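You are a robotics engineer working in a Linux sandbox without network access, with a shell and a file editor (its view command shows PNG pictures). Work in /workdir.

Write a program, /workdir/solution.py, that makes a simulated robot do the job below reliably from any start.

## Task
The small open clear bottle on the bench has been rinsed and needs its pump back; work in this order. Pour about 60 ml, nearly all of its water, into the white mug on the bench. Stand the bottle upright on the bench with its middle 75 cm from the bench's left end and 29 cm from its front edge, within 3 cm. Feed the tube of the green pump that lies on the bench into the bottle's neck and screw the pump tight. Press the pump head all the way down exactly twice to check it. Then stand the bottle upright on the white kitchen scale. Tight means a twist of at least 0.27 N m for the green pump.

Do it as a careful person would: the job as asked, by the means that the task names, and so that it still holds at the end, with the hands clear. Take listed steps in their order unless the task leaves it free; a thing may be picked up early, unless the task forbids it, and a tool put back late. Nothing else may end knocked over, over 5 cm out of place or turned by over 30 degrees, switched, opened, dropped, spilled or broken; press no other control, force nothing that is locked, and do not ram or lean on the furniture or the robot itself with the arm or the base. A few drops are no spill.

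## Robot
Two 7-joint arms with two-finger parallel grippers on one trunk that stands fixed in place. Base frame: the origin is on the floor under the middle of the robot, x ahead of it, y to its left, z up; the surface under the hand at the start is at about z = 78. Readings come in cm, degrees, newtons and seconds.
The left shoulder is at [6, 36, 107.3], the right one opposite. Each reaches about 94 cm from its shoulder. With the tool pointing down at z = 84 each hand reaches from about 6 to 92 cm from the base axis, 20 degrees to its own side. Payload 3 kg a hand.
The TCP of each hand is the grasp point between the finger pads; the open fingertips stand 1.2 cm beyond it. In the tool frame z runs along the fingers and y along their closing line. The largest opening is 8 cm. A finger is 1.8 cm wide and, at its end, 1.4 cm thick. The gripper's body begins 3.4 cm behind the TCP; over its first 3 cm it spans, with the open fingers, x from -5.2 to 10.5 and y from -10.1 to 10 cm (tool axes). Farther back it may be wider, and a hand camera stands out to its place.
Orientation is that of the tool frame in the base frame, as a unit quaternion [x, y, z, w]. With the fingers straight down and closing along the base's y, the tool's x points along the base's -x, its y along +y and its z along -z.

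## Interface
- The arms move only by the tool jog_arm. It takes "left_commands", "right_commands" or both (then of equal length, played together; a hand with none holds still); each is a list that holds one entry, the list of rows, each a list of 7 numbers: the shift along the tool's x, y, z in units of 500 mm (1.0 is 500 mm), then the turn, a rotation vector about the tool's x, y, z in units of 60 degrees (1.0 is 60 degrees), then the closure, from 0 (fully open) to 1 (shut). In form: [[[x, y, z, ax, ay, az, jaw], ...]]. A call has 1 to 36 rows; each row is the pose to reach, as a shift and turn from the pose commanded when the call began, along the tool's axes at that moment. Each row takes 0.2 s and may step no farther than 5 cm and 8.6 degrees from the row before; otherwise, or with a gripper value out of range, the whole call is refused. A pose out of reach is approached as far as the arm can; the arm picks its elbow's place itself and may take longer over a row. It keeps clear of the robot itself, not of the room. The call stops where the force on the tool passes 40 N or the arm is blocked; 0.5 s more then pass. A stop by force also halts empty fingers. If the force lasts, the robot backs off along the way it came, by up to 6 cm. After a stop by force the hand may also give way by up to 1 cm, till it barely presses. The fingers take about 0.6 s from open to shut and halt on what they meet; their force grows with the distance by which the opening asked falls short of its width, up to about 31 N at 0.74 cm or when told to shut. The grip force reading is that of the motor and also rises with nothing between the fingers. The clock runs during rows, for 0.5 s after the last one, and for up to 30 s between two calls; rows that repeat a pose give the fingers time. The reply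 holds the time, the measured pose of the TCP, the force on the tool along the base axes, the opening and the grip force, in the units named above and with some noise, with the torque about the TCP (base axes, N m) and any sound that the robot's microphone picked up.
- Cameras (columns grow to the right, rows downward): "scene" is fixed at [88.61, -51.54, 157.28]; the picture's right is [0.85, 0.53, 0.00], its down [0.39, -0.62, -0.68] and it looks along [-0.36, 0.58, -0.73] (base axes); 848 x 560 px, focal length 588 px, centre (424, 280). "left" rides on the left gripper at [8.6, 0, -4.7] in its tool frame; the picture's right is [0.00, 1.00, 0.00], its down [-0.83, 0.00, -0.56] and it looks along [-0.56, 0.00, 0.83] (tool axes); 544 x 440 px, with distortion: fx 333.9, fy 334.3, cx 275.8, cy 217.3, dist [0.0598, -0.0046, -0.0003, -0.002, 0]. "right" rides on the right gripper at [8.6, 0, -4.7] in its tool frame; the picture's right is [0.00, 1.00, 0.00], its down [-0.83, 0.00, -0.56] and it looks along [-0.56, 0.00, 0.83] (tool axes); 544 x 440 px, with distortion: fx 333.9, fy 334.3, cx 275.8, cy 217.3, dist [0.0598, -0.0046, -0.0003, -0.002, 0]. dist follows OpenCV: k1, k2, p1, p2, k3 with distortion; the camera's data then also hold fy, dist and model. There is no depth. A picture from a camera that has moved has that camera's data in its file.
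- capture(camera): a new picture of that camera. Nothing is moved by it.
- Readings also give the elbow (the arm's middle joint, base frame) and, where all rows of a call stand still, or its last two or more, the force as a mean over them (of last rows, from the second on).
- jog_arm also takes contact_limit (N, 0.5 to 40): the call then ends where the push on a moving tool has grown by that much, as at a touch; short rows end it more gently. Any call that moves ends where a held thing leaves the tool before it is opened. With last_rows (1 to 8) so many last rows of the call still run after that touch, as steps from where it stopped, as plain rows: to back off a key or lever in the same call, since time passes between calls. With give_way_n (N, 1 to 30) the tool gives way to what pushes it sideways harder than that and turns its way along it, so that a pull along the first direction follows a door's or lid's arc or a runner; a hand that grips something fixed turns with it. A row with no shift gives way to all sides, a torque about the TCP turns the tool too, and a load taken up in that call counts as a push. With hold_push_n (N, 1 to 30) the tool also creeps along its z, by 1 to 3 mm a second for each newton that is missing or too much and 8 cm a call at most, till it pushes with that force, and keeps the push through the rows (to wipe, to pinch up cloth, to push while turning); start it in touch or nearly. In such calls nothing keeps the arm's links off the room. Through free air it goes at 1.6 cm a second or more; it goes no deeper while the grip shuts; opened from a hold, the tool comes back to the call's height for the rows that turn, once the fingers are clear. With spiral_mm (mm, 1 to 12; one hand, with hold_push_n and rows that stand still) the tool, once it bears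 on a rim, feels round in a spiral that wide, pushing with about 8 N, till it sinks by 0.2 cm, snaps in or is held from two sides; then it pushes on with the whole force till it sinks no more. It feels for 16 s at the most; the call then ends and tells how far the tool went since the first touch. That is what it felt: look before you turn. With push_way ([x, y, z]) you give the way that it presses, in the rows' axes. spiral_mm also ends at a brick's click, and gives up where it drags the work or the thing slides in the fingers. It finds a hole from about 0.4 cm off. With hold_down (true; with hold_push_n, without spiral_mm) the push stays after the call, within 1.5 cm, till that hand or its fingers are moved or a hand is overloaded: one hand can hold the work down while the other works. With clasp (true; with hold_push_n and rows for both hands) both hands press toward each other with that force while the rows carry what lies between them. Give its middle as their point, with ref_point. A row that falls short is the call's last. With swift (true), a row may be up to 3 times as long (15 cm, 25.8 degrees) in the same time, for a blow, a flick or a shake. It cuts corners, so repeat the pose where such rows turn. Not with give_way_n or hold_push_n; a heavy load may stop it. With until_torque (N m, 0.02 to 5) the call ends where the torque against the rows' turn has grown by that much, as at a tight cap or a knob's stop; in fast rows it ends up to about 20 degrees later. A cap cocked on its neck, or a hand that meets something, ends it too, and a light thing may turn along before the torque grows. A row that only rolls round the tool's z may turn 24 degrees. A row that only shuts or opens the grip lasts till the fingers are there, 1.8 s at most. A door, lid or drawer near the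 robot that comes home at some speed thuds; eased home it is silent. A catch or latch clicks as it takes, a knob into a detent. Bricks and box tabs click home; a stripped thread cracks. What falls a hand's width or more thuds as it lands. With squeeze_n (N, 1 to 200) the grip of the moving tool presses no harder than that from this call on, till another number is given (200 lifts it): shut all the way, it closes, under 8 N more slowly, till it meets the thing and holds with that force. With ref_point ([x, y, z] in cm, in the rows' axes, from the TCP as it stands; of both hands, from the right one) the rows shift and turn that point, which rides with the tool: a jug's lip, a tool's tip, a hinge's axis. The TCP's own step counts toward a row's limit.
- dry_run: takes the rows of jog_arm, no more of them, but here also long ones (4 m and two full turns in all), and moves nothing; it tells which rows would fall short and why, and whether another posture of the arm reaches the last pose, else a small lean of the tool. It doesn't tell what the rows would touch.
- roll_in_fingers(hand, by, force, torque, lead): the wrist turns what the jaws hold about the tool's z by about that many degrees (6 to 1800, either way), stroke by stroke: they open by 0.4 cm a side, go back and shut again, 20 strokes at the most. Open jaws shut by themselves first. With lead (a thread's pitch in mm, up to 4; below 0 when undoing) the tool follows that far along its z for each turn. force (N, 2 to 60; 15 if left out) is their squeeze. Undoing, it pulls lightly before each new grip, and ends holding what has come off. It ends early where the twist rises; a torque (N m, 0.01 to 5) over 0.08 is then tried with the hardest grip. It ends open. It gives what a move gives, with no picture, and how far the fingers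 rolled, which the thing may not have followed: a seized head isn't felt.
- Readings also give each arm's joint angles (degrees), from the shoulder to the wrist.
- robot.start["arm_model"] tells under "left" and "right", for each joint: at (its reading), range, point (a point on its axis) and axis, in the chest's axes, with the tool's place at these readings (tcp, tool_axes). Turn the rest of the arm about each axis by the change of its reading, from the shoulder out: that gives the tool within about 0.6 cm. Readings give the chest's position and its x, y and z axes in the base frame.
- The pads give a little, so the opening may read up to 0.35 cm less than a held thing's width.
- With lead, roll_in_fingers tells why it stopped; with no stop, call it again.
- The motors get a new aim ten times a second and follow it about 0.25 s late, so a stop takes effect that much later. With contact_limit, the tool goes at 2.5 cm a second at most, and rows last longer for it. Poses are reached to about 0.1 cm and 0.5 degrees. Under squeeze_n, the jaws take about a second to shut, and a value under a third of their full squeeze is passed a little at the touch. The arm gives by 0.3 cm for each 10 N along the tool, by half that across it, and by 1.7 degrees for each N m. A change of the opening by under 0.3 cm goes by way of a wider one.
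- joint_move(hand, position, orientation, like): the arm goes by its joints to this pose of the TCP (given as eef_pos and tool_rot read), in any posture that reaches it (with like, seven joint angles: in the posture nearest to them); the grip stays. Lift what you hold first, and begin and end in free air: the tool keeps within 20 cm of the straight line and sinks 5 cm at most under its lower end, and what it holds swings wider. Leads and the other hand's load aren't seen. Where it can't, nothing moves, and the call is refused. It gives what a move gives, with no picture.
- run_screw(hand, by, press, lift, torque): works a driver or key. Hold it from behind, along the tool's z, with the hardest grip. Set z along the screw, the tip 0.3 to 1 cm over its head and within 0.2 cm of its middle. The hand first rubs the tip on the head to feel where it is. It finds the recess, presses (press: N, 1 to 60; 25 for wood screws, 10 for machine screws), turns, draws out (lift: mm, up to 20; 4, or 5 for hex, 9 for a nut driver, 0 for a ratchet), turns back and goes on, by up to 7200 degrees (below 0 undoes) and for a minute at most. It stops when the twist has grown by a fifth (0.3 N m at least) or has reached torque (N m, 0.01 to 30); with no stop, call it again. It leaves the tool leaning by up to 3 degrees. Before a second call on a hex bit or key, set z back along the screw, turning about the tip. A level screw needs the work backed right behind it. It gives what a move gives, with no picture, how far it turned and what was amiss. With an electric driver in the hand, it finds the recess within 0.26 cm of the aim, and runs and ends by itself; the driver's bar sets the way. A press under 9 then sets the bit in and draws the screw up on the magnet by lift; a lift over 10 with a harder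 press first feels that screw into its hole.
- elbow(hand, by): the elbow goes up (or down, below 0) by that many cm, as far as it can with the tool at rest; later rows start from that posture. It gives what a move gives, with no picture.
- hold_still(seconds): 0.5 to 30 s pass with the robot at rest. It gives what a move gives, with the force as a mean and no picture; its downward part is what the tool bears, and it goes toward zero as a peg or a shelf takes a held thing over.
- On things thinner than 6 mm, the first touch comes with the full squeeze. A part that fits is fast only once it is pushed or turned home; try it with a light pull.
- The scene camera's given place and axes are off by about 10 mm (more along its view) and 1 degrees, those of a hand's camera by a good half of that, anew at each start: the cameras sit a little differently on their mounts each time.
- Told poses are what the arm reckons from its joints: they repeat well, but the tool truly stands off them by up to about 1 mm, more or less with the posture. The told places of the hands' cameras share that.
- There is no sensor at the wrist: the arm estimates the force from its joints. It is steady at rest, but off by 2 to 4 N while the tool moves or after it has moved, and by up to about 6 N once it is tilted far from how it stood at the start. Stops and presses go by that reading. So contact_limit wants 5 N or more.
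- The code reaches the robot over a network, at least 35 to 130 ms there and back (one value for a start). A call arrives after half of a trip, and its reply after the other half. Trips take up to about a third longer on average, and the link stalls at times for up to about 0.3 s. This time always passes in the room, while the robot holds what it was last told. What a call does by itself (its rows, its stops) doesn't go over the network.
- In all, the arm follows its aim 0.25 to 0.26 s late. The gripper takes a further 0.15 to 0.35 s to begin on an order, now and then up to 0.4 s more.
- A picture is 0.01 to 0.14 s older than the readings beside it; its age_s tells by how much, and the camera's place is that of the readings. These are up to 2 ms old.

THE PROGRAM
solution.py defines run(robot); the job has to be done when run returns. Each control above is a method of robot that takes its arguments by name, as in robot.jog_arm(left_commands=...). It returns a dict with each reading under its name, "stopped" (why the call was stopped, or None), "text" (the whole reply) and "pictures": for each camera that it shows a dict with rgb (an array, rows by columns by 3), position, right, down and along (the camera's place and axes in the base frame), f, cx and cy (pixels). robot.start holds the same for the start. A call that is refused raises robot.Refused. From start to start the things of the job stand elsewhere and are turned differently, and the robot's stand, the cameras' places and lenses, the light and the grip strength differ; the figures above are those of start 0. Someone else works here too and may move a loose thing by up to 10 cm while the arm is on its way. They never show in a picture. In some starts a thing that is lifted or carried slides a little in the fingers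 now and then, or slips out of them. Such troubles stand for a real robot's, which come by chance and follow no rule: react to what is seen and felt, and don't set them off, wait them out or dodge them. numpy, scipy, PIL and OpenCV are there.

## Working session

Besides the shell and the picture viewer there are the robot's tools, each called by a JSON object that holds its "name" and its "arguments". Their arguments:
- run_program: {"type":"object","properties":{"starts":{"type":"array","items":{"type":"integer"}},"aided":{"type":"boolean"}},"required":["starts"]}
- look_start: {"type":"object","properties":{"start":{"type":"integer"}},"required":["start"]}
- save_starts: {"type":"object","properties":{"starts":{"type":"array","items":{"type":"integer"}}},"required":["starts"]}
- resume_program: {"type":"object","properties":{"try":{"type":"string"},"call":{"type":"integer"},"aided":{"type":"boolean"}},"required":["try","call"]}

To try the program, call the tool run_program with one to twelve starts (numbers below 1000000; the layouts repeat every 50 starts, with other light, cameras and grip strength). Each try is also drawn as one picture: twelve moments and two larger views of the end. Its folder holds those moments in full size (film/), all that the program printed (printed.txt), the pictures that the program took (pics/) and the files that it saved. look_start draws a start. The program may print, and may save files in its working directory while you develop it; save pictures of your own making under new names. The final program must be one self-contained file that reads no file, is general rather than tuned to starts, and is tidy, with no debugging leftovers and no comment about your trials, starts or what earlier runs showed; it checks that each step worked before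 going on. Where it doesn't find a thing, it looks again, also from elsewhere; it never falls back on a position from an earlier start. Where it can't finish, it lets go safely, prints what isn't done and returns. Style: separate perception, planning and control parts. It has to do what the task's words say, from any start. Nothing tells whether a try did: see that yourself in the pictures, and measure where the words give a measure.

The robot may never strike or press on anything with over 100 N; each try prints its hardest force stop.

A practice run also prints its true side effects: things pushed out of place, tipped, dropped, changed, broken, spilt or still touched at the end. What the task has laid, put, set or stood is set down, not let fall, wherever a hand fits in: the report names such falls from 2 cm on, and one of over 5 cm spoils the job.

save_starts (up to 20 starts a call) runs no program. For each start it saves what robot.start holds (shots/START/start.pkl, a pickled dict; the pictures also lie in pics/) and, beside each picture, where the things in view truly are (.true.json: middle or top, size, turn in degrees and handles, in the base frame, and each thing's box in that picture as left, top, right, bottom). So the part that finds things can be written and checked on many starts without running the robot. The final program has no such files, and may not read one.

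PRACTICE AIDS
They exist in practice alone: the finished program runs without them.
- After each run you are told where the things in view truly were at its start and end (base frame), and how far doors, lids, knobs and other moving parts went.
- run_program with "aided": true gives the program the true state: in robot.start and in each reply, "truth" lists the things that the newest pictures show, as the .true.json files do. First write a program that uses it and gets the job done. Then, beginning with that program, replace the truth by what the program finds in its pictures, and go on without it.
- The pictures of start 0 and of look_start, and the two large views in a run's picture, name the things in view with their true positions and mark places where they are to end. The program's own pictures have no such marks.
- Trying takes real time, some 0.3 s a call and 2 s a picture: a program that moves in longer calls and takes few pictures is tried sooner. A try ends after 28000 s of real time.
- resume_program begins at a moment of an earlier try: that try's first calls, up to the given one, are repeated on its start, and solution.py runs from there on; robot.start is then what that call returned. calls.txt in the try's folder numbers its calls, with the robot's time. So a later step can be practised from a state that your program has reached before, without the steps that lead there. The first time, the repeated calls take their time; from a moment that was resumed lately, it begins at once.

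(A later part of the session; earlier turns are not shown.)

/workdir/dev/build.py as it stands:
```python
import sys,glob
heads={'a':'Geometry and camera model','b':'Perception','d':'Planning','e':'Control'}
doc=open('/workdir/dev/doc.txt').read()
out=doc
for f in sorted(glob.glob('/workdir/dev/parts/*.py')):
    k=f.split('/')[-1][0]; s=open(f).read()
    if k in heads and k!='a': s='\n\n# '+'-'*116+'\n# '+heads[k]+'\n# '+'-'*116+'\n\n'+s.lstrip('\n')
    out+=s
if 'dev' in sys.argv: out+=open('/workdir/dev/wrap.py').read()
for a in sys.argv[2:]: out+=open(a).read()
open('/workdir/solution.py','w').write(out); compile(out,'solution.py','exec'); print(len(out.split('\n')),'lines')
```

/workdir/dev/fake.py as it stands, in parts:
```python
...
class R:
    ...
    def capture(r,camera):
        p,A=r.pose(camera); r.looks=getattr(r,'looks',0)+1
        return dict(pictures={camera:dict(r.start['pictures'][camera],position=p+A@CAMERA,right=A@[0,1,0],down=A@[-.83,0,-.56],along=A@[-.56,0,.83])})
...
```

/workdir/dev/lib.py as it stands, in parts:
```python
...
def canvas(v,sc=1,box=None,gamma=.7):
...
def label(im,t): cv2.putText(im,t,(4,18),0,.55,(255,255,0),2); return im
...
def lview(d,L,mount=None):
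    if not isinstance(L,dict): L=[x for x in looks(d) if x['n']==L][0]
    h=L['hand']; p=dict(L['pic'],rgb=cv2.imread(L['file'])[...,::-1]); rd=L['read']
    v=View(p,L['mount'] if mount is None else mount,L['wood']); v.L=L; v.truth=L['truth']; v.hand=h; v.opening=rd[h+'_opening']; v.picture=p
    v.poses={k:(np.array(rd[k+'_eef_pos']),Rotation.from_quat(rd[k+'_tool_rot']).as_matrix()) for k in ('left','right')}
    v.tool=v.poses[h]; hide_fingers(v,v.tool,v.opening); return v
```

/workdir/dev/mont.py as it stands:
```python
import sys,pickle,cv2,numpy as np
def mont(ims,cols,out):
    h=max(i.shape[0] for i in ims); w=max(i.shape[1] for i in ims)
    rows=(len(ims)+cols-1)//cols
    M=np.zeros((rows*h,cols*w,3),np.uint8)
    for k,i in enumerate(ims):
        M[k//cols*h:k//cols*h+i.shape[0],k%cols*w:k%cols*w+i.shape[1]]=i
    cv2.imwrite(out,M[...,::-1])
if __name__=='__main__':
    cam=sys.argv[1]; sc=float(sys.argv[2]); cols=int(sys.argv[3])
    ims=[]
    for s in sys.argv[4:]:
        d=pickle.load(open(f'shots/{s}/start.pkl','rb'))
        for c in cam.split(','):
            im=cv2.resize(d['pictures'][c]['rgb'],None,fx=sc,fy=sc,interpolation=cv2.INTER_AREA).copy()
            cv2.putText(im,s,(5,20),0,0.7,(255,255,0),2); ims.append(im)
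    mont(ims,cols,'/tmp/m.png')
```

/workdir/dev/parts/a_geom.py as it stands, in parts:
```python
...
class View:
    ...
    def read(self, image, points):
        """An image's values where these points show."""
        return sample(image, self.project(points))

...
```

```bash
cd /workdir && ls runs | tail -12; ls runs/021_start219; cat runs/021_start219/printed.txt | tail -20; wc -l runs/021_start219/log.txt; cat dev/lg.sh; cat dev/rep.py
```

```text
019_start166
020_start166
021_start203
021_start205
021_start206
021_start209
021_start210
021_start211
021_start213
021_start216
021_start219
021_start222
calls.txt
film
film.png
log.txt
looks.pk
pics
printed.txt
solution.py
fault pumphigh
Could not feed the pump's tube into the neck: what the right hand held has slipped
Could not feed the pump's tube into the neck: the fingers met something on their way to the pump
Done.
t 436.9 calls 303 looks 65
325 runs/021_start219/log.txt
#!/bin/bash
# lg.sh run_start from to : compact log of calls from..to
awk -v a=$2 -v b=$3 '{ if ($1 ~ /^[0-9]+$/) n=$1; if (n>=a && n<=b) print }' /workdir/runs/$1/log.txt | grep -v find_mount | sed -E 's/ ([MS])\[[^]]*\] y[-0-9.]+ t[0-9]+//g; s/ [a-z_]+\/([a-z_]+\/)*([a-z_]+) / \2 /; s/ q \[[^]]*\]/'"${4:+&}"'/; s/stopped in row/row/; s/ \([0-9.]+s\)//; s/  +/ /g; s/squeeze_n/sq/; s/contact_limit/cl/' | cut -c1-${W:-190}
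import sys,glob,re
import numpy as np
for d in sorted(glob.glob(f'/workdir/runs/{sys.argv[1]}*')):
    L=open(d+'/log.txt').read().split('\n')
    def lines(p): return [l for l in L if re.search(p,l)]
    def num(l,p): 
        m=re.search(p,l); return m and [float(x) for x in m.group(1).replace(',',' ').split()]
    out=[d.split('/')[-1]]
    rel=lines('LOOK stand_on_bench/release_bottle')
    out.append('lower%d spiral%d'%(len(lines(r"lower_tube R.*contact_limit"))//3+0,len(lines('spiral_mm'))))
    st=lines(r'screw_tight/stroke R'); out.append('seg%d'%len(st))
    v=[]; sl=[]
    for l in L:
        if 'screw_tight/stroke R' in l: t=num(l,r"'Tz', ([^)]*)\)"); end=(t[1]-t[0])/2
        if 'rest screw_tight/slack_twist' in l:
            sl.append((num(l,r'TR \[([^]]*)\]')[2]-num(l,r'TL \[([^]]*)\]')[2])/2)
            if len(sl)==3: v.append(end-np.mean(sl)); sl=[]
    out.append('twist '+' '.join('%.2f'%x for x in v))
    sc=lines('LOOK (screw_tight|press_twice)/see_collar'); 
    if sc:
        B=np.array([num(l,r'B\[([^]]*)\]') for l in sc if 'B[' in l]); t=[num(l,r'B\[[^]]*\] y\S+ t(\d+)')[0] for l in sc if 'B[' in l]; y=[num(l,r'B\[[^]]*\] y(\S+)')[0] for l in sc if 'B[' in l]
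        out.append('drift%.1f tilt%d yaw%+d'%(np.linalg.norm(B-B[0],axis=1).max(),max(t),y[-1]-y[0]))
    pr=lines(r'press_twice/press R'); out.append('press '+''.join('*' if 'heard' in l else '.' for l in pr)+(' maxF%.0f'%max(num(l,r'F \[([^]]*)\]')[2] for l in pr) if pr else ''))
    print(' '.join(out))
    for l in lines('TROUBLE'): print('    ',l[:150])
    snd=[re.search(r"^(\d+) \S+ (\S+).*(heard[^]]*)",l).groups() for l in lines('heard') if 'press' not in l]
    if snd: print('     ',snd)
```

```bash
cd /workdir && grep -n -E "TROUBLE|press_twice|LOOK screw|LOOK stand_on_scale" runs/021_start219/log.txt | cut -c1-330 | tail -48
```

```text
112:!!!!! TROUBLE Missed('what the right hand held has slipped') 
133:!!!!! TROUBLE Missed('the fingers met something on their way to the pump') 
194:173 LOOK screw_tight/see_collar/follow_mouth left 
203:182 LOOK screw_tight/see_collar/follow_mouth left 
211:190 LOOK screw_tight/see_collar/follow_mouth left 
219:198 LOOK screw_tight/see_collar/follow_mouth left 
227:206 LOOK screw_tight/see_collar/follow_mouth left 
235:214 LOOK screw_tight/see_collar/follow_mouth left 
246:225 LOOK screw_tight/see_collar/follow_mouth left 
254:233 LOOK screw_tight/see_collar/follow_mouth left 
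262:241 LOOK screw_tight/see_collar/follow_mouth left 
271:250 LOOK screw_tight/see_collar/follow_mouth left 
280:259 LOOK screw_tight/see_collar/follow_mouth left 
283:262 LOOK press_twice/see_collar/follow_mouth left 
285:263 t380.6 press_twice R 18  [ 65.69  -5.25 102.58] y140 p90 q [ 63  31 -44  92  23  67  54] F [0.2, 0.8, 0.0] op 4.69 0.1   
286:264 t382.3 press_twice R 1 {'squeeze_n': 200} [ 65.66  -5.23 102.6 ] y140 p90 q [ 63  31 -44  92  23  67  54] F [0.9, 0.9, -0.7] op 0.0 29.0   
287:265 t383.2 press_twice R 2  [65.61 -5.17 96.26] y140 p90 q [ 63  35 -43  95  27  60  52] F [-1.4, 0.4, -2.2] op 0.0 28.9   
288:267 t385.8 press_twice/press R 5  [65.69 -5.15 95.24] y140 p90 q [ 63  36 -43  96  28  59  51] F [-1.4, 0.5, 8.5] op 0.0 29.1   
289:268 t387.1 press_twice/press R 4  [65.69 -5.12 94.52] y140 p90 q [ 62  36 -42  96  28  58  51] F [-3.4, -1.8, 15.4] op 0.0 28.9  ['heard: click'] 
290:269 t387.9 press_twice/press R 1  [65.74 -5.18 94.42] y140 p90 q [ 62  36 -42  96  28  58  51] F [-3.5, 0.0, 20.3] op 0.0 29.3   
291:270 t388.6 press_twice/press R 1  [65.73 -5.11 94.4 ] y140 p90 q [ 62  36 -42  96  28  58  51] F [-4.5, -1.1, 24.7] op 0.0 29.3   
292:271 t391.4 press_twice/press R 11  [65.62 -5.16 96.21] y140 p90 q [ 63  35 -43  96  26  60  52] F [0.5, -1.4, 0.3] op 0.0 29.3   
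293:273 t393.9 press_twice/press R 5  [65.64 -5.13 95.19] y140 p90 q [ 62  36 -42  96  27  59  52] F [-1.1, -0.5, 9.3] op 0.0 29.0   
294:274 t395.3 press_twice/press R 4  [65.69 -5.09 94.48] y140 p90 q [ 62  36 -42  96  27  58  51] F [-2.1, -0.3, 14.7] op 0.0 28.2  ['heard: click'] 
295:275 t396.0 press_twice/press R 1  [65.7  -5.13 94.42] y140 p90 q [ 63  37 -43  96  28  58  51] F [-3.6, 1.6, 19.2] op 0.0 28.9   
296:276 t398.6 press_twice/press R 10  [65.58 -5.11 96.22] y140 p90 q [ 63  35 -43  96  27  60  52] F [-0.4, 0.5, -2.2] op 0.0 28.6   
297:277 t399.5 press_twice R 2  [ 65.58  -5.24 102.48] y140 p90 q [ 64  31 -45  92  23  67  54] F [1.7, 0.6, -1.1] op 0.0 28.5   
300:281 LOOK stand_on_scale right 
303:284 LOOK stand_on_scale/hover/lift_bottle/follow_mouth left 
307:288 LOOK stand_on_scale/hover/follow_mouth left 
310:291 LOOK stand_on_scale right 
312:293 LOOK stand_on_scale/set_down/follow_mouth left 
315:296 LOOK stand_on_scale/set_down/follow_mouth left 
321:302 LOOK stand_on_scale/release_bottle left B[77.8 17.9 86.2] y-15.0 t0 P[77.8 17.9 86.9] y-40.0 t0 M[88.05 -7.15 82.7 ] y30.0 t0 S[78.  18.  78.9] y-90.0 t0 H[77.6 17.4 95.4] now-0.0
```

View /workdir/runs/021_start219/film.png

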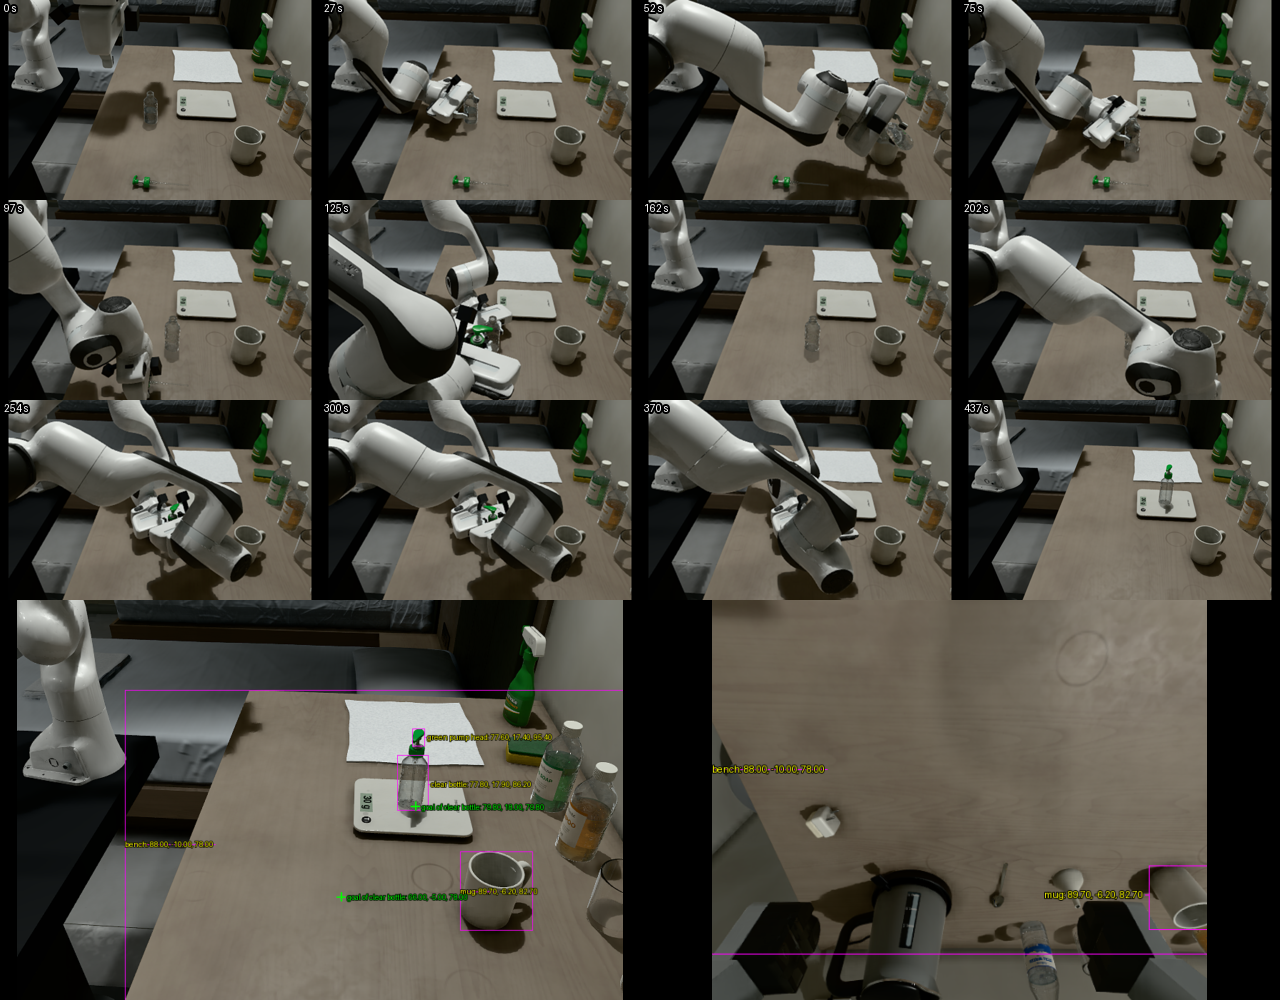

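```bash
cd /workdir && cat dev/wrap.py; cat dev/mkfault.py; cat dev/fault.py
```

```text
# ---------------- dev wrapper ----------------
import pickle as _pk, time as _time, sys as _sys, traceback as _tb
np.set_printoptions(precision=2, suppress=True, linewidth=250)
_LOG = []; _LOOKS = []; _T = {}; _ST = {'n': 0, 't': 0.0}
def _log(*a):
    _LOG.append(' '.join(str(x) for x in a))
def _flush():
    open('log.txt', 'w').write('\n'.join(_LOG) + '\n'); _pk.dump(_LOOKS, open('looks.pk', 'wb'))
def _note(r):
    t = r.get('truth')
    if isinstance(t, dict): t = t.get('things', [])
    for x in t or []: _T[x['name']] = x
    return [x['name'] for x in t or []]
def _tr(names):
    out = []
    for n, s in (('clear bottle', 'B'), ('green pump', 'P'), ('mug', 'M'), ('kitchen scale', 'S'), ('green pump head', 'H')):
        if n in names:
            x = _T[n]; c = np.array(x['centre'])
            if n == 'mug': c = c - 1.9 * heading(x['yaw'])
            out.append(f"{s}{c} " + (f"now{x['now']}" if s == 'H' else f"y{x.get('yaw')} t{x.get('tilt')}"))
    return ' '.join(out)
def _where():
    f = _sys._getframe(2); names = []
    while f:
        if isinstance(f.f_locals.get('self'), Job) and not f.f_code.co_name.startswith('<'): names.append(f.f_code.co_name)
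        f = f.f_back
    return '/'.join(names[::-1])
class _Proxy:
    def __init__(s, r): s._r = r; s.start = r.start; s.Refused = r.Refused; s._last = dict(r.start); _note(r.start)
    def __getattr__(s, name):
        def call(**k):
            _ST['n'] += 1; n = _ST['n']; w = _where()
            r = getattr(s._r, name)(**k); names = _note(r); _ST['t'] = r.get('t', _ST['t'])
            if name != 'dry_run': s._last.update({a: b for a, b in r.items() if a not in ('pictures', 'truth')})
            if name == 'jog_arm':
                h = 'left' if 'left_commands' in k else 'right'; R = Rotation.from_quat(r[h + '_tool_rot']).as_matrix()
                o = {a: b for a, b in k.items() if not a.endswith('commands')}
                snd = [l for l in r['text'].split('\n') if l.startswith('heard')]
                _log(n, f"t{r['t']:.1f}", w, h[0].upper(), len(k[h + '_commands'][0]), o or '', np.array(r[h + '_eef_pos']), f"y{bearing(np.cross(Z, R[:, 1])):.0f} p{np.degrees(np.arctan2(-R[2, 2], R[2, 0])):.0f}",
                     'q', np.round(r[h + '_joint angles']).astype(int), 'F', r[h + '_contact_force'], 'op', r[h + '_opening'], r[h + '_finger_force'], ('Tz', r['left_ft_torque'][2], r['right_ft_torque'][2]) if 'screw' in w else '', snd or '', ('STOP ' + r['stopped'][:90]) if r['stopped'] else '')
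            elif name == 'capture':
                h = k['camera']; p = {a: b for a, b in r['pictures'][h].items() if a != 'rgb'}
                _LOOKS.append(dict(n=n, where=w, hand=h, pic=p, read={a: b for a, b in s._last.items() if a not in ('pictures', 'text', 'arm_model', 'truth')}, truth=dict(_T), shown=names))
                _log(n, 'LOOK', w, h, _tr(names))
            elif name == 'dry_run': _log(n, 'dry', w, r['text'][:200].replace('\n', ' '))
            elif k.get('seconds') != 0.5 or 'twist' in w: _log(n, 'rest', w, 'TL', r['left_ft_torque'], 'TR', r['right_ft_torque'], 'FL', r['left_contact_force'], 'FR', r['right_contact_force'])
            return r
        return call
def _spy(name):
    f = globals()[name]
    def g(*a, **k):
        t = _time.process_time(); r = f(*a, **k)
        _log('     ', name, *((np.hstack(r[0]) if r[0] is not None else None, '%.2f' % r[1]) if r else (None,)), '(%.1fs)' % (_time.process_time() - t))
        if _LOOKS: _LOOKS[-1].setdefault('found', []).append((name, a[2:] if name == 'find_tube' else a[1:] if name in ('find_mouth', 'find_collar', 'find_held_pump', 'fit_bottle', 'find_capped_bottle') else a[1:3], r))
        return r
    globals()[name] = g
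for _n in 'find_mount find_bench_corner find_bottle find_mouth find_mug find_scale find_pump find_collar find_capped_bottle find_held_pump find_fallen_bottle find_fallen_capped_bottle'.split(): _spy(_n)
_view_of = Hand.view_of
def _view_of2(self, picture):
    v = _view_of(self, picture)
    if _LOOKS: _LOOKS[-1].update(mount=self.mount, wood=self.wood); _LOOKS[-1]['pic']['position'] = self.in_base(self.eye)
    return v
Hand.view_of = _view_of2
_let_go = Job.let_go
def _let_go2(self):
    e = _sys.exc_info()[1]
    if e is not None: _log('!!!!! TROUBLE', repr(e), '' if isinstance(e, Missed) else _tb.format_exc())
    _flush(); _let_go(self); _flush()
Job.let_go = _let_go2
TRIES = 3
_run = run
def run(robot):
    try: _run(_Proxy(robot))
    finally:
        _flush(); print('t', _ST['t'], 'calls', _ST['n'], 'looks', len(_LOOKS))
exec(open('/workdir/dev/lib.py').read())
K={int(a.split('=')[0])%50:a.split('=')[1] for a in sys.argv[1:]}
LAY={s:tuple(layout(s)['clear bottle']['centre'][:2]) for s in range(30) if 'clear bottle' in layout(s)}
open('/tmp/fault.py','w').write(f'\n_KINDS={K}\n_LAY={LAY}\n'+open('/workdir/dev/fault.py').read())
os.system('python /workdir/dev/build.py dev /tmp/fault.py')

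# practice only: drops things on purpose. layout is told by the bottle's true place at the start
import glob as _glob, json as _json
def _layout():
    c = np.array(_T['clear bottle']['centre'][:2]); return min(_LAY, key=lambda k: np.linalg.norm(c - _LAY[k]))
_F = {}
def _drop(hand, tilt=0, shift=(0, 0, 0)):
    tcp, axes = hand.pose; load = hand.load; _log('##### FAULT', _F.pop('kind'))
    if tilt or any(shift): hand.move((tcp + shift, axes @ turn(Z, tilt)))
    for jaw in (0.1, 1.0): hand.readings.update(hand.robot.jog_arm(**{hand.side + '_commands': [[[0, 0, 0, 0, 0, 0, jaw]] * 3]}))
    if tilt: hand.readings.update(hand.robot.jog_arm(**hand.commands(hand.pose, interpolated(hand.pose, [(hand.pose[0], axes)], 4, 7))))
_init = Job.__init__
def _init2(self, robot):
    _init(self, robot); _F['kind'] = _KINDS.get(_layout()); print('fault', _F['kind'])
Job.__init__ = _init2
_jog = Hand.jog
def _jog2(self, start, poses, **o):
    k, w = _F.get('kind'), _where()
    if k and self.load:
        z = self.pose[0][2]
        if k == 'empty' and w.startswith('stand_on_bench') and w.endswith('hover') and poses[-1][0][2] < 90: _drop(self, 30)
        if k == 'emptyhigh' and w.startswith('stand_on_bench') and w.endswith('hover'): _drop(self)
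        if k == 'capped' and w == 'stand_on_scale/hover': _drop(self, 30, (0, 4, 0))
        if k == 'cappedscale' and w == 'stand_on_scale/hover' and poses[-1][0][2] < 90: _drop(self, 30, (0, 0, -4))
        if k == 'pumplow' and w == 'feed_tube/take_pump' and z > 82: _drop(self, 0, (0, 0, 8))
        if k == 'pumphigh' and w.endswith('lower_tube'): _drop(self)
        if k == 'pumpin' and w.endswith('lower_tube') and z < 97: _drop(self)
        if k == 'pumptip' and w.endswith('lower_tube') and z < 101.8: _drop(self)
    return _jog(self, start, poses, **o)
Hand.jog = _jog2
TRIES = 5
_rng = np.random.default_rng()
_survey = Job.survey
def _survey2(self, *names):
    _survey(self, *names)
    if _F.get('kind') == 'moved' and len(names) == 4:
        _F.pop('kind')
        for n in names:
            s = _rng.uniform(7, 10) * heading(_rng.uniform(0, 360))[:2]; self.known[n] = np.array(self.known[n]); self.known[n][:2] += s; _log('##### FAULT moved', n, s)
Job.survey = _survey2
_ldo = Job.look_down_on
def _ldo2(self, name, hand, pose_over):
    p = np.array(_ldo(self, name, hand, pose_over)); key = (name, self.poured)
    if _F.get('kind') == 'movedlate' and key not in _F:
        _F[key] = 1; s = _rng.uniform(3, 7) * heading(yaw_and_pitch(hand.pose[1])[0] + 180 + _rng.uniform(-50, 50))[:2]; p[:2] += s; self.known[name] = p; _log('##### FAULT late', name, s)
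    return p
Job.look_down_on = _ldo2
```

```bash
cd /workdir && W=230 dev/lg.sh 021_start219 278 303; tail -c 1500 runs/021_start219/calls.txt
```

```text
278 t403.1 stand_on_scale R 15 [ 70.66 -6.51 113.26] y-124 p92 F [-0.6, 1.2, -1.3] op 0.0 29.1 
279 t404.0 stand_on_scale R 2 [ 71.24 -6.56 114.66] y-110 p92 F [-0.7, 0.8, -1.1] op 0.0 28.9 
281 LOOK stand_on_scale right 
 find_scale [78.07 17.9 -0.25] 0.96
282 t407.3 lift_bottle L 8 [65.55 -4.93 96.04] y-60 p0 F [-0.8, 1.1, -1.4] op 3.81 39.0 
284 LOOK follow_mouth left 
 find_collar [ 65.64 -5.16 102.24] 0.87
285 dry hover every row is in reach
286 t411.1 hover L 10 [79.73 18.05 95.98] y-60 p0 F [0.2, 0.0, -1.6] op 3.81 39.2 
288 LOOK follow_mouth left 
 find_collar [ 79.82 17.84 102.21] 0.88
289 t416.5 hover L 18 {'cl': 6} [79.82 18.15 87.9 ] y-60 p-0 F [1.8, 0.0, -0.2] op 3.81 39.2 
291 LOOK stand_on_scale right 
 find_scale [78.07 18.05 -0.75] 0.89
293 LOOK follow_mouth left 
 find_collar [79.93 17.91 94.14] 0.89
294 t421.6 set_down L 12 {'cl': 6} [79.78 18.15 86.04] y-60 p-0 F [1.3, -0.4, 1.5] op 3.81 39.3 STOP row 11 (left hand): the force on the tool changed by as much as was asked; the 
296 LOOK follow_mouth left 
 find_collar [79.9 17.92 92.27] 0.89
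297 t424.2 stand_on_scale R 1 {'sq': 200} [ 71.22 -6.6 114.68] y-110 p92 F [-1.2, 1.1, -0.5] op 8.01 0.1 
298 t427.1 stand_on_scale R 12 [ 43.91 -51.92 120.01] y180 p90 F [1.5, 1.2, -0.2] op 8.01 0.0 
299 t428.8 release_bottle L 1 {'sq': 200} [79.73 18.19 86. ] y-60 p0 F [1.0, 1.2, -1.8] op 7.98 0.1 
300 t432.1 release_bottle L 14 [ 80.3 22.51 101.03] y-95 p56 F [0.3, -0.1, 0.4] op 7.98 0.0 
302 LOOK release_bottle left B[77.8 17.9 86.2] y-15.0 t0 P[77.8 17.9 86.9] y-40.0 t0 H[77.6 17.4 95.4] now-0.0
 find_capped_bottle [77.78 17.87 79.8 ] 0.93
 find_pump [ 76.88 17.14 213.22 314.3 ] 0.34
 find_fallen_capped_bottle [ 81.89 20.42 213.22] 0.34
303 t436.9 _let_go2/let_go L 14 [ 43.94 51.98 119.96] y180 p90 F [0.1, -0.5, -0.6] op 7.98 0.0 
232 341.0 s hold_still
233 341.0 s capture
234 342.7 s jog_arm
235 344.2 s jog_arm
236 345.8 s jog_arm
237 347.3 s jog_arm
238 348.3 s jog_arm
239 351.0 s jog_arm
240 352.1 s hold_still
241 352.1 s capture
242 354.3 s jog_arm
243 355.8 s jog_arm
244 357.4 s jog_arm
245 358.4 s hold_still
246 359.5 s hold_still
247 360.5 s hold_still
248 361.9 s jog_arm
249 362.9 s hold_still
250 363.0 s capture
251 364.9 s jog_arm
252 366.9 s jog_arm
253 368.0 s jog_arm
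254 369.1 s hold_still
255 370.1 s hold_still
256 371.2 s hold_still
257 372.5 s jog_arm
258 373.6 s hold_still
259 373.6 s capture
260 375.1 s jog_arm
261 376.1 s hold_still
262 376.2 s capture
263 380.6 s jog_arm
264 382.3 s jog_arm
265 383.2 s jog_arm
266 384.2 s hold_still
267 385.8 s jog_arm
268 387.1 s jog_arm
269 387.9 s jog_arm
270 388.6 s jog_arm
271 391.4 s jog_arm
272 392.4 s hold_still
273 393.9 s jog_arm
274 395.3 s jog_arm
275 396.0 s jog_arm
276 398.6 s jog_arm
277 399.5 s jog_arm
278 403.1 s jog_arm
279 404.0 s jog_arm
280 405.1 s hold_still
281 405.1 s capture
282 407.3 s jog_arm
283 408.3 s hold_still
284 408.4 s capture
285 408.6 s dry_run
286 411.1 s jog_arm
287 412.2 s hold_still
288 412.2 s capture
289 416.5 s jog_arm
290 417.6 s hold_still
291 417.6 s capture
292 418.7 s hold_still
293 418.7 s capture
294 421.6 s jog_arm
295 422.6 s hold_still
296 422.7 s capture
297 424.2 s jog_arm
298 427.1 s jog_arm
299 428.8 s jog_arm
300 432.1 s jog_arm
301 433.2 s hold_still
302 433.2 s capture
303 436.9 s jog_arm
```

```bash
cd /workdir && grep -E "LOOK|FAULT|TROUBLE" runs/021_start219/log.txt | sed -E 's/ ([MS])\[[^]]*\] y[-0-9.]+ t[0-9]+/ \1/g' | cut -c1-170 | head -70; echo; grep -E "LOOK stand_on_scale" runs/021_start213/log.txt | cut -c1-200
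```

```text
4 LOOK find_goal left B[57.7  7.3 84.4] y-12.0 t0 M H[ 56.  -19.5  79.2] now-0.0
7 LOOK pour/_survey2/survey left B[57.7  7.3 84.4] y-12.0 t0 M H[ 56.  -19.5  79.2] now-0.0
12 LOOK pour/take_bottle/_ldo2/look_down_on right B[57.7  7.3 84.4] y-12.0 t0 P[ 64.5 -20.   79.4] y-90.0 t90 M S H[ 56.  -19.5  79.2] now-0.0
16 LOOK pour/take_bottle/line_up right B[57.7  7.3 84.4] y-12.0 t0 P[ 64.5 -20.   79.4] y-90.0 t90 M S H[ 56.  -19.5  79.2] now-0.0
19 LOOK pour/take_bottle right B[57.7  7.3 84.4] y-12.0 t0 P[ 64.5 -20.   79.4] y-90.0 t90 M S H[ 56.  -19.5  79.2] now-0.0
22 LOOK pour/take_bottle/follow_mouth right B[57.7  7.3 84.4] y-12.0 t0 P[ 64.5 -20.   79.4] y-90.0 t90 M S H[ 56.  -19.5  79.2] now-0.0
25 LOOK pour/lift_bottle/follow_mouth right B[57.6  7.3 95.8] y-12.0 t0 P[ 64.5 -20.   79.4] y-90.0 t90 M S H[ 56.  -19.5  79.2] now-0.0
29 LOOK pour right B[ 77.4 -12.7  98.8] y-11.0 t25 P[ 64.5 -20.   79.4] y-90.0 t90 M S H[ 56.  -19.5  79.2] now-0.0
32 LOOK pour right B[ 83.8 -12.5  94.2] y-8.0 t50 P[ 64.5 -20.   79.4] y-90.0 t90 M S H[ 56.  -19.5  79.2] now-0.0
38 LOOK stand_on_bench/stand_at_goal/hover/lift_bottle/follow_mouth right B[ 77.5 -12.2  98.8] y-11.0 t25 P[ 64.5 -20.   79.4] y-90.0 t90 M S H[ 56.  -19.5  79.2] now-0.0
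42 LOOK stand_on_bench/stand_at_goal/hover/follow_mouth right B[65.8 -5.3 95.9] y-24.0 t0 P[ 64.5 -20.   79.4] y-90.0 t90 M S H[ 56.  -19.5  79.2] now-0.0
45 LOOK stand_on_bench/stand_at_goal/set_down/follow_mouth right B[65.8 -5.3 86.4] y-24.0 t0 P[ 64.5 -20.   79.4] y-90.0 t90 M S H[ 56.  -19.5  79.2] now-0.0
48 LOOK stand_on_bench/stand_at_goal/set_down/follow_mouth right B[65.7 -5.2 84.4] y-24.0 t0 P[ 64.5 -20.   79.4] y-90.0 t90 M S H[ 56.  -19.5  79.2] now-0.0
52 LOOK stand_on_bench/stand_at_goal/release_bottle right B[65.7 -5.2 84.4] y-24.0 t0 P[ 64.5 -20.   79.4] y-90.0 t90 M S H[ 56.  -19.5  79.2] now-0.0
56 LOOK feed_tube/take_pump/_ldo2/look_down_on right B[65.7 -5.2 84.4] y-24.0 t0 P[ 64.5 -20.   79.4] y-90.0 t90 M H[ 56.  -19.5  79.2] now-0.0
59 LOOK feed_tube/take_pump right B[65.7 -5.2 84.4] y-24.0 t0 P[ 64.5 -20.   79.4] y-90.0 t90 M H[ 56.  -19.5  79.2] now-0.0
62 LOOK feed_tube/take_pump right B[65.7 -5.2 84.4] y-24.0 t0 P[ 64.5 -20.   79.4] y-90.0 t90 M S H[ 56.  -19.5  79.2] now-0.0
66 LOOK feed_tube/take_pump/see_pump right B[65.7 -5.2 84.4] y-24.0 t0 P[ 64.5 -20.1  79.5] y-91.0 t90 M S H[ 56.  -19.6  79.3] now-0.0
69 LOOK feed_tube/take_pump/see_pump right B[65.7 -5.2 84.4] y-24.0 t0 P[ 64.5 -20.1  83.4] y-91.0 t90 M S H[ 56.  -19.6  83.2] now-0.0
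74 LOOK feed_tube/hold_bottle/take_bottle/_ldo2/look_down_on left B[65.7 -5.2 84.4] y-24.0 t0 P[ 62.8 -28.2  98.8] y75.0 t0 M S H[ 63.3 -28.1 107.3] now-0.0
78 LOOK feed_tube/hold_bottle/take_bottle/line_up left B[65.7 -5.2 84.4] y-24.0 t0 P[ 62.8 -28.2  98.8] y75.0 t0 M S H[ 63.3 -28.1 107.3] now-0.0
81 LOOK feed_tube/hold_bottle/take_bottle left B[65.7 -5.2 84.4] y-24.0 t0 P[ 62.8 -28.2  98.8] y75.0 t0 M S H[ 63.3 -28.1 107.3] now-0.0
84 LOOK feed_tube/hold_bottle/take_bottle/follow_mouth left B[65.7 -5.2 84.4] y-24.0 t0 P[ 62.8 -28.2  98.8] y75.0 t0 M S H[ 63.3 -28.1 107.3] now-0.0
86 LOOK feed_tube/insert_pump/follow_mouth left B[65.7 -5.2 84.4] y-24.0 t0 P[ 62.8 -28.2  98.8] y75.0 t0 M S H[ 63.3 -28.1 107.3] now-0.0
88 LOOK feed_tube/insert_pump/lower_tube/see_pump right B[65.7 -5.2 84.4] y-24.0 t0 P[ 62.8 -28.2  98.8] y75.0 t0 M S H[ 63.3 -28.1 107.3] now-0.0
##### FAULT pumphigh
94 LOOK feed_tube/insert_pump left B[65.7 -5.2 84.4] y-24.0 t0 P[ 86.2 -36.2  79.4] y-127.0 t90 M S H[ 79.8 -30.7  79.2] now-0.0
!!!!! TROUBLE Missed('what the right hand held has slipped') 
102 LOOK look_again/_survey2/survey left B[65.7 -5.2 84.4] y-24.0 t0 M H[ 79.8 -30.7  79.2] now-0.0
106 LOOK feed_tube/take_pump/_ldo2/look_down_on right B[65.7 -5.2 84.4] y-24.0 t0 P[ 86.2 -36.2  79.4] y-127.0 t90 M H[ 79.8 -30.7  79.2] now-0.0
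109 LOOK feed_tube/take_pump right B[65.7 -5.2 84.4] y-24.0 t0 P[ 86.2 -36.2  79.4] y-127.0 t90 M H[ 79.8 -30.7  79.2] now-0.0
112 LOOK feed_tube/take_pump right B[65.7 -5.2 84.4] y-24.0 t0 P[ 86.2 -36.2  79.4] y-127.0 t90 M H[ 79.8 -30.7  79.2] now-0.0
!!!!! TROUBLE Missed('the fingers met something on their way to the pump') 
118 LOOK look_again/_survey2/survey left B[65.7 -5.2 84.4] y-24.0 t0 M H[ 79.8 -30.7  79.2] now-0.0
122 LOOK feed_tube/take_pump/_ldo2/look_down_on right 
125 LOOK feed_tube/take_pump right 
128 LOOK feed_tube/take_pump right 
132 LOOK feed_tube/take_pump/see_pump right 
135 LOOK feed_tube/take_pump/see_pump right 
140 LOOK feed_tube/hold_bottle/take_bottle/_ldo2/look_down_on left 
144 LOOK feed_tube/hold_bottle/take_bottle/line_up left 
147 LOOK feed_tube/hold_bottle/take_bottle left 
151 LOOK feed_tube/hold_bottle/take_bottle/follow_mouth left 
153 LOOK feed_tube/insert_pump/follow_mouth left 
155 LOOK feed_tube/insert_pump/lower_tube/see_pump right 
158 LOOK feed_tube/insert_pump/lower_tube/see_pump right 
163 LOOK feed_tube/insert_pump/lower_tube/see_pump right 
166 LOOK feed_tube/insert_pump/seat_collar left 
170 LOOK feed_tube/insert_pump/seat_collar left B[65.6 -5.2 84.4] y-25.0 t0 P[65.6 -5.2 85.6] y129.0 t0 M S H[65.9 -4.8 94.1] now-0.0
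173 LOOK screw_tight/see_collar/follow_mouth left 
182 LOOK screw_tight/see_collar/follow_mouth left 
190 LOOK screw_tight/see_collar/follow_mouth left 
198 LOOK screw_tight/see_collar/follow_mouth left 
206 LOOK screw_tight/see_collar/follow_mouth left 
214 LOOK screw_tight/see_collar/follow_mouth left 
225 LOOK screw_tight/see_collar/follow_mouth left 
233 LOOK screw_tight/see_collar/follow_mouth left 
241 LOOK screw_tight/see_collar/follow_mouth left 
250 LOOK screw_tight/see_collar/follow_mouth left 
259 LOOK screw_tight/see_collar/follow_mouth left 
262 LOOK press_twice/see_collar/follow_mouth left 
281 LOOK stand_on_scale right 
284 LOOK stand_on_scale/hover/lift_bottle/follow_mouth left 
288 LOOK stand_on_scale/hover/follow_mouth left 
291 LOOK stand_on_scale right 
293 LOOK stand_on_scale/set_down/follow_mouth left 
296 LOOK stand_on_scale/set_down/follow_mouth left 
302 LOOK stand_on_scale/release_bottle left B[77.8 17.9 86.2] y-15.0 t0 P[77.8 17.9 86.9] y-40.0 t0 M S H[77.6 17.4 95.4] now-0.0

273 LOOK stand_on_scale right B[65.7  4.4 84.4] y-16.0 t1 P[65.7  4.4 85.2] y-56.0 t1 M[83.52 -5.9  82.7 ] y-39.0 t0 S[78.  28.  78.9] y-90.0 t0 H[65.4  4.1 93.7] now-0.0
276 LOOK stand_on_scale/hover/lift_bottle/follow_mouth left B[65.6  4.5 96.2] y-16.0 t1 P[65.6  4.5 96.9] y-56.0 t1 M[83.52 -5.9  82.7 ] y-39.0 t0 S[78.  28.  78.9] y-90.0 t0 H[ 65.4   4.1 105.4] now-
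280 LOOK stand_on_scale/hover/follow_mouth left B[79.6 27.8 96.2] y-16.0 t1 P[79.6 27.8 96.9] y-56.0 t1 M[83.52 -5.9  82.7 ] y-39.0 t0 S[78.  28.  78.9] y-90.0 t0 H[ 79.4  27.4 105.4] now-0.0
283 LOOK stand_on_scale right B[79.6 27.8 88.2] y-16.0 t1 P[79.6 27.8 88.9] y-56.0 t1 M[83.52 -5.9  82.7 ] y-39.0 t0 S[78.  28.  78.9] y-90.0 t0 H[79.3 27.4 97.4] now-0.0
285 LOOK stand_on_scale/set_down/follow_mouth left B[79.6 27.8 88.2] y-16.0 t1 P[79.6 27.8 88.9] y-56.0 t1 M[83.52 -5.9  82.7 ] y-39.0 t0 S[78.  28.  78.9] y-90.0 t0 H[79.3 27.4 97.4] now-0.0
288 LOOK stand_on_scale/set_down/follow_mouth left B[79.6 27.8 86.2] y-16.0 t0 P[79.6 27.8 87. ] y-56.0 t0 M[83.52 -5.9  82.7 ] y-39.0 t0 S[78.  28.  78.9] y-90.0 t0 H[79.4 27.5 95.5] now-0.0
294 LOOK stand_on_scale/release_bottle left B[79.5 27.8 86.2] y-16.0 t0 P[79.5 27.8 86.9] y-56.0 t0 M[83.52 -5.9  82.7 ] y-39.0 t0 S[78.  28.  78.9] y-90.0 t0 H[79.2 27.4 95.4] now-0.0
```

```bash
cd /workdir && cat dev/lib.py; ls runs/021_start219/pics | tail -12
```

```text
import sys,pickle,glob,os,time
sys.path.insert(0,'/workdir/dev')
from mont import mont
for _f in sorted(glob.glob('/workdir/dev/parts/*.py')): exec(compile(open(_f).read(),_f,'exec'))
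np.set_printoptions(precision=2,suppress=True,linewidth=200)
def raw(d,n):
    r=pickle.load(open(f'{d}/{n}.pkl','rb')); rd=r['read']; p=r['pic']
    h='left' if np.linalg.norm(p['position']-np.array(rd['left_eef_pos']))<11 else 'right'
    R=Rotation.from_quat(rd[h+'_tool_rot']).as_matrix()
    return p,h,(np.array(p['position'])-R@[8.56,0,-4.67],R),rd[h+'_opening'],r['truth']
_M={}
def mounts(d):
    if d not in _M:
        f=d+'/mounts.pk'
        if not os.path.exists(f):
            S={'left':[],'right':[]}
            for g in sorted(glob.glob(d+'/*.pkl')):
                try: p,h,pose,op,_=raw(d,os.path.basename(g)[:-4])
                except Exception: continue
                if op>7.8 and 'fy' in p: S[h].append((p,pose,op))
            pickle.dump({h:find_mount(S[h][:4])[0] for h in S if S[h]},open(f,'wb'))
        _M[d]=pickle.load(open(f,'rb'))
    return _M[d]
def view(d,n,md=None):
    p,h,pose,op,T=raw(d,n); v=View(p,mounts(md or d)[h]); v.tool=pose; v.truth=T; v.hand=h; v.opening=op; return v
def canvas(v,sc=1,box=None,gamma=.7):
    u0,v0,u1,v1=box or (0,0,v.rgb.shape[1],v.rgb.shape[0])
    M=np.array([[sc,0,(.5-u0)*sc-.5],[0,sc,(.5-v0)*sc-.5]])
    im=cv2.warpAffine((255*(v.rgb/255)**gamma).astype(np.uint8),M,(int((u1-u0)*sc),int((v1-v0)*sc)),flags=cv2.INTER_CUBIC)
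    def draw(P,col=(255,0,0),r=1):
        for u in v.project(np.asarray(P).reshape(-1,3)):
            q=M@[u[0],u[1],1]
            if abs(q).max()<5000: cv2.circle(im,(int(round(q[0])),int(round(q[1]))),r,col,-1)
    return im,draw
def label(im,t): cv2.putText(im,t,(4,18),0,.55,(255,255,0),2); return im
R9=sorted(glob.glob('/workdir/runs/009*'))
import json
def layout(s):
    T={}
    for f in glob.glob(f'/workdir/shots/{int(s)%50}/pics/*.true.json'):
        for t in json.load(open(f))['things']: T[t['name']]=t
    return T
def shot(s,c): return pickle.load(open(f'/workdir/shots/{s}/start.pkl','rb'))['pictures'][c]
def view(d,n,md=None,wood=None):
    p,h,pose,op,T=raw(d,n); v=View(p,mounts(md or d)[h],wood); v.tool=pose; v.truth=T; v.hand=h; v.opening=op; hide_fingers(v,pose,op); return v
def looks(d):
    Ls=pickle.load(open(f'{d}/looks.pk','rb')); fs=sorted((f for f in glob.glob(d+'/pics/*.png') if not os.path.basename(f).startswith('000_')),key=lambda f:int(os.path.basename(f).split('_')[0]))
    for L,f in zip(Ls,fs): L['file']=f
    return Ls
def lview(d,L,mount=None):
    if not isinstance(L,dict): L=[x for x in looks(d) if x['n']==L][0]
    h=L['hand']; p=dict(L['pic'],rgb=cv2.imread(L['file'])[...,::-1]); rd=L['read']
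    v=View(p,L['mount'] if mount is None else mount,L['wood']); v.L=L; v.truth=L['truth']; v.hand=h; v.opening=rd[h+'_opening']; v.picture=p
    v.poses={k:(np.array(rd[k+'_eef_pos']),Rotation.from_quat(rd[k+'_tool_rot']).as_matrix()) for k in ('left','right')}
    v.tool=v.poses[h]; hide_fingers(v,v.tool,v.opening); return v
323_left.json
323_left.png
328_left.json
328_left.png
331_right.json
331_right.png
333_left.json
333_left.png
336_left.json
336_left.png
342_left.json
342_left.png
```

```bash
cd /workdir && python - <<'E'
exec(open('dev/lib.py').read())
d='runs/021_start219'
ims=[]
for n in (291,293,296,302):
    v=lview(d,n); im,dr=canvas(v,1); ims.append(label(im,str(n)))
mont(ims,2,'/tmp/a.png')
E
ls runs/021_start219/film; grep -c "" runs/021_start219/calls.txt; grep -E "^(296|297|298|299|300|301|302|303) " runs/021_start219/log.txt | cut -c1-250
```

```text
00_0s.png
01_27s.png
02_52s.png
03_75s.png
04_97s.png
05_125s.png
06_162s.png
07_202s.png
08_254s.png
09_300s.png
10_370s.png
11_437s.png
303
296 LOOK stand_on_scale/set_down/follow_mouth left 
297 t424.2 stand_on_scale R 1 {'squeeze_n': 200} [ 71.22  -6.6  114.68] y-110 p92 q [ 42  33 -28  64  17  84 -53] F [-1.2, 1.1, -0.5] op 8.01 0.1   
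298 t427.1 stand_on_scale R 12  [ 43.91 -51.92 120.01] y180 p90 q [ 26 -36 -37 126 -20  84  -3] F [1.5, 1.2, -0.2] op 8.01 0.0   
299 t428.8 stand_on_scale/release_bottle L 1 {'squeeze_n': 200} [79.73 18.19 86.  ] y-60 p0 q [-18  57  26  90 101  58  28] F [1.0, 1.2, -1.8] op 7.98 0.1   
300 t432.1 stand_on_scale/release_bottle L 14  [ 80.3   22.51 101.03] y-95 p56 q [-2 44  8 66 30 74 79] F [0.3, -0.1, 0.4] op 7.98 0.0   
302 LOOK stand_on_scale/release_bottle left B[77.8 17.9 86.2] y-15.0 t0 P[77.8 17.9 86.9] y-40.0 t0 M[88.05 -7.15 82.7 ] y30.0 t0 S[78.  18.  78.9] y-90.0 t0 H[77.6 17.4 95.4] now-0.0
303 t436.9 _let_go2/let_go L 14  [ 43.94  51.98 119.96] y180 p90 q [-16 -27  -5 127  -2  80 -21] F [0.1, -0.5, -0.6] op 7.98 0.0   
```

View /tmp/a.png

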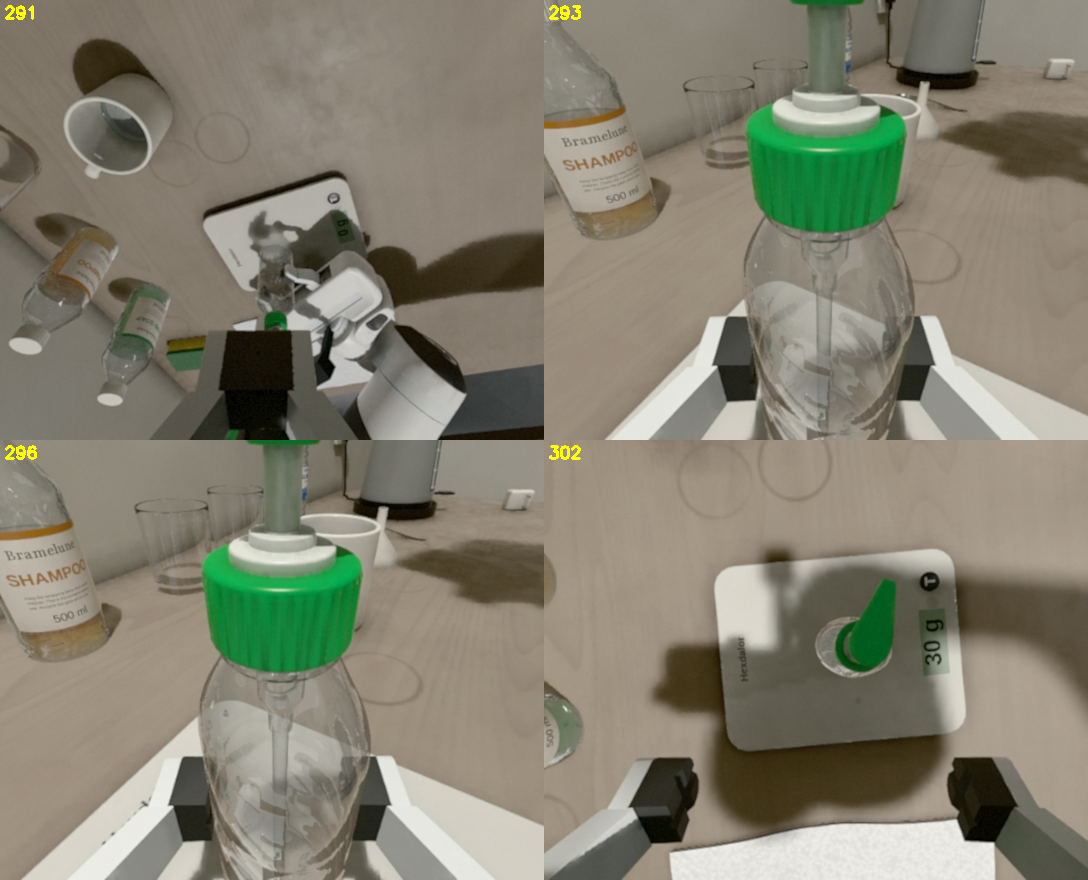

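```bash
cd /workdir && cat > solution.py <<'E'
def run(robot):
    for c in ("left", "right", "scene"):
        r = robot.capture(camera=c)
        t = r.get("truth")
        t = t.get("things", []) if isinstance(t, dict) else t
        print(c, [(x["name"], x["centre"], x.get("now"), x.get("tilt")) for x in t or [] if x["name"] in ("clear bottle", "green pump head")], len(t or []))
E
```

```text
(no output)
```

{"name": "resume_program", "arguments": {"try": "021_start219", "call": 270, "aided": true}}

```text
start 219: the program ran to its end; ended at 389 s after 3 calls; force stops 0; side effects: bottle plunger was pressed out of turn; bottle is still touched; bottle plunger is still touched; picture: runs/022_start219/film.png
truly, at the start (base frame, cm): clear bottle middle [57.7, 7.3, 84.4], turned -12.0 degrees; mug middle [89.7, -6.2, 82.7], turned 30.0 degrees; bench top [88.0, -10.0, 78.0], turned -90.0 degrees; green pump head middle [56.0, -19.5, 79.2], slid to -0.0 (shut 0.0, open 1.1); kitchen scale pan top [79.8, 18.0, 79.8], turned -90.0 degrees; green pump middle [64.5, -20.0, 79.4], turned -90.0 degrees; kitchen scale tare button middle [69.4, 12.5, 79.9], slid to -0.0 (shut 0.0, open 0.2); kitchen scale middle [78.0, 18.0, 78.9], turned -90.0 degrees
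truly, at the end (base frame, cm): 
truly, parts that move: green pump head slides from 0 (shut) to 11 (open) mm: -0 at the start, -0 to -0 on the way, -0 at the end; kitchen scale tare button slides from 0 (shut) to 2 (open) mm: -0 at the start, -0 to -0 on the way, -0 at the end
left [] 0
right [] 0
scene [] 0
```

{"name": "resume_program", "arguments": {"try": "021_start219", "call": 299, "aided": true}}

```text
start 219: the program ran to its end; ended at 429 s after 3 calls; force stops 0; side effects: bottle is still touched; picture: runs/023_start219/film.png
truly, at the start (base frame, cm): clear bottle middle [57.7, 7.3, 84.4], turned -12.0 degrees; mug middle [89.7, -6.2, 82.7], turned 30.0 degrees; bench top [88.0, -10.0, 78.0], turned -90.0 degrees; green pump head middle [56.0, -19.5, 79.2], slid to -0.0 (shut 0.0, open 1.1); kitchen scale pan top [79.8, 18.0, 79.8], turned -90.0 degrees; green pump middle [64.5, -20.0, 79.4], turned -90.0 degrees; kitchen scale tare button middle [69.4, 12.5, 79.9], slid to -0.0 (shut 0.0, open 0.2); kitchen scale middle [78.0, 18.0, 78.9], turned -90.0 degrees
truly, at the end (base frame, cm): clear bottle middle [77.8, 17.8, 86.2], turned -11.0 degrees; mug middle [89.7, -6.2, 82.7], turned 30.0 degrees; bench top [88.0, -10.0, 78.0], turned -90.0 degrees; green pump head middle [77.6, 17.3, 95.4], slid to -0.0 (shut 0.0, open 1.1); kitchen scale pan top [79.8, 18.0, 79.8], turned -90.0 degrees; green pump middle [77.8, 17.8, 86.9], turned -37.0 degrees; kitchen scale middle [78.0, 18.0, 78.9], turned -90.0 degrees; kitchen scale tare button middle [69.4, 12.5, 79.9], slid to -0.0 (shut 0.0, open 0.2); soap refill bottle middle [106.0, 23.0, 86.8], turned -82.0 degrees; refill bottle cap middle [106.0, 23.0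, 95.0], turned -82.0 degrees; shampoo refill bottle middle [107.0, 9.0, 86.8], turned -100.0 degrees; refill bottle cap middle [107.0, 9.0, 95.0], turned -100.0 degrees; face cloth middle [80.1, 49.9, 78.3], its own corners [[63.8, 64.9, 78.3], [65.1, 34.7, 78.3], [95.5, 35.5, 78.3], [94.1, 65.7, 78.3]], 100% lying open; sponge middle [106.0, 40.0, 79.6]; tumbler middle [107.5, -7.0, 82.6], turned -90.0 degrees
truly, parts that move: green pump head slides from 0 (shut) to 11 (open) mm: -0 at the start, -0 to -0 on the way, -0 at the end; kitchen scale tare button slides from 0 (shut) to 2 (open) mm: -0 at the start, -0 to -0 on the way, -0 at the end
left [('clear bottle', [77.8, 17.8, 86.2], None, 0), ('green pump head', [77.6, 17.3, 95.4], -0.0, None)] 14
right [('clear bottle', [77.8, 17.8, 86.2], None, 0), ('green pump head', [77.6, 17.3, 95.4], -0.0, None)] 14
scene [('clear bottle', [77.8, 17.8, 86.2], None, 0), ('green pump head', [77.6, 17.3, 95.4], -0.0, None)] 15
```

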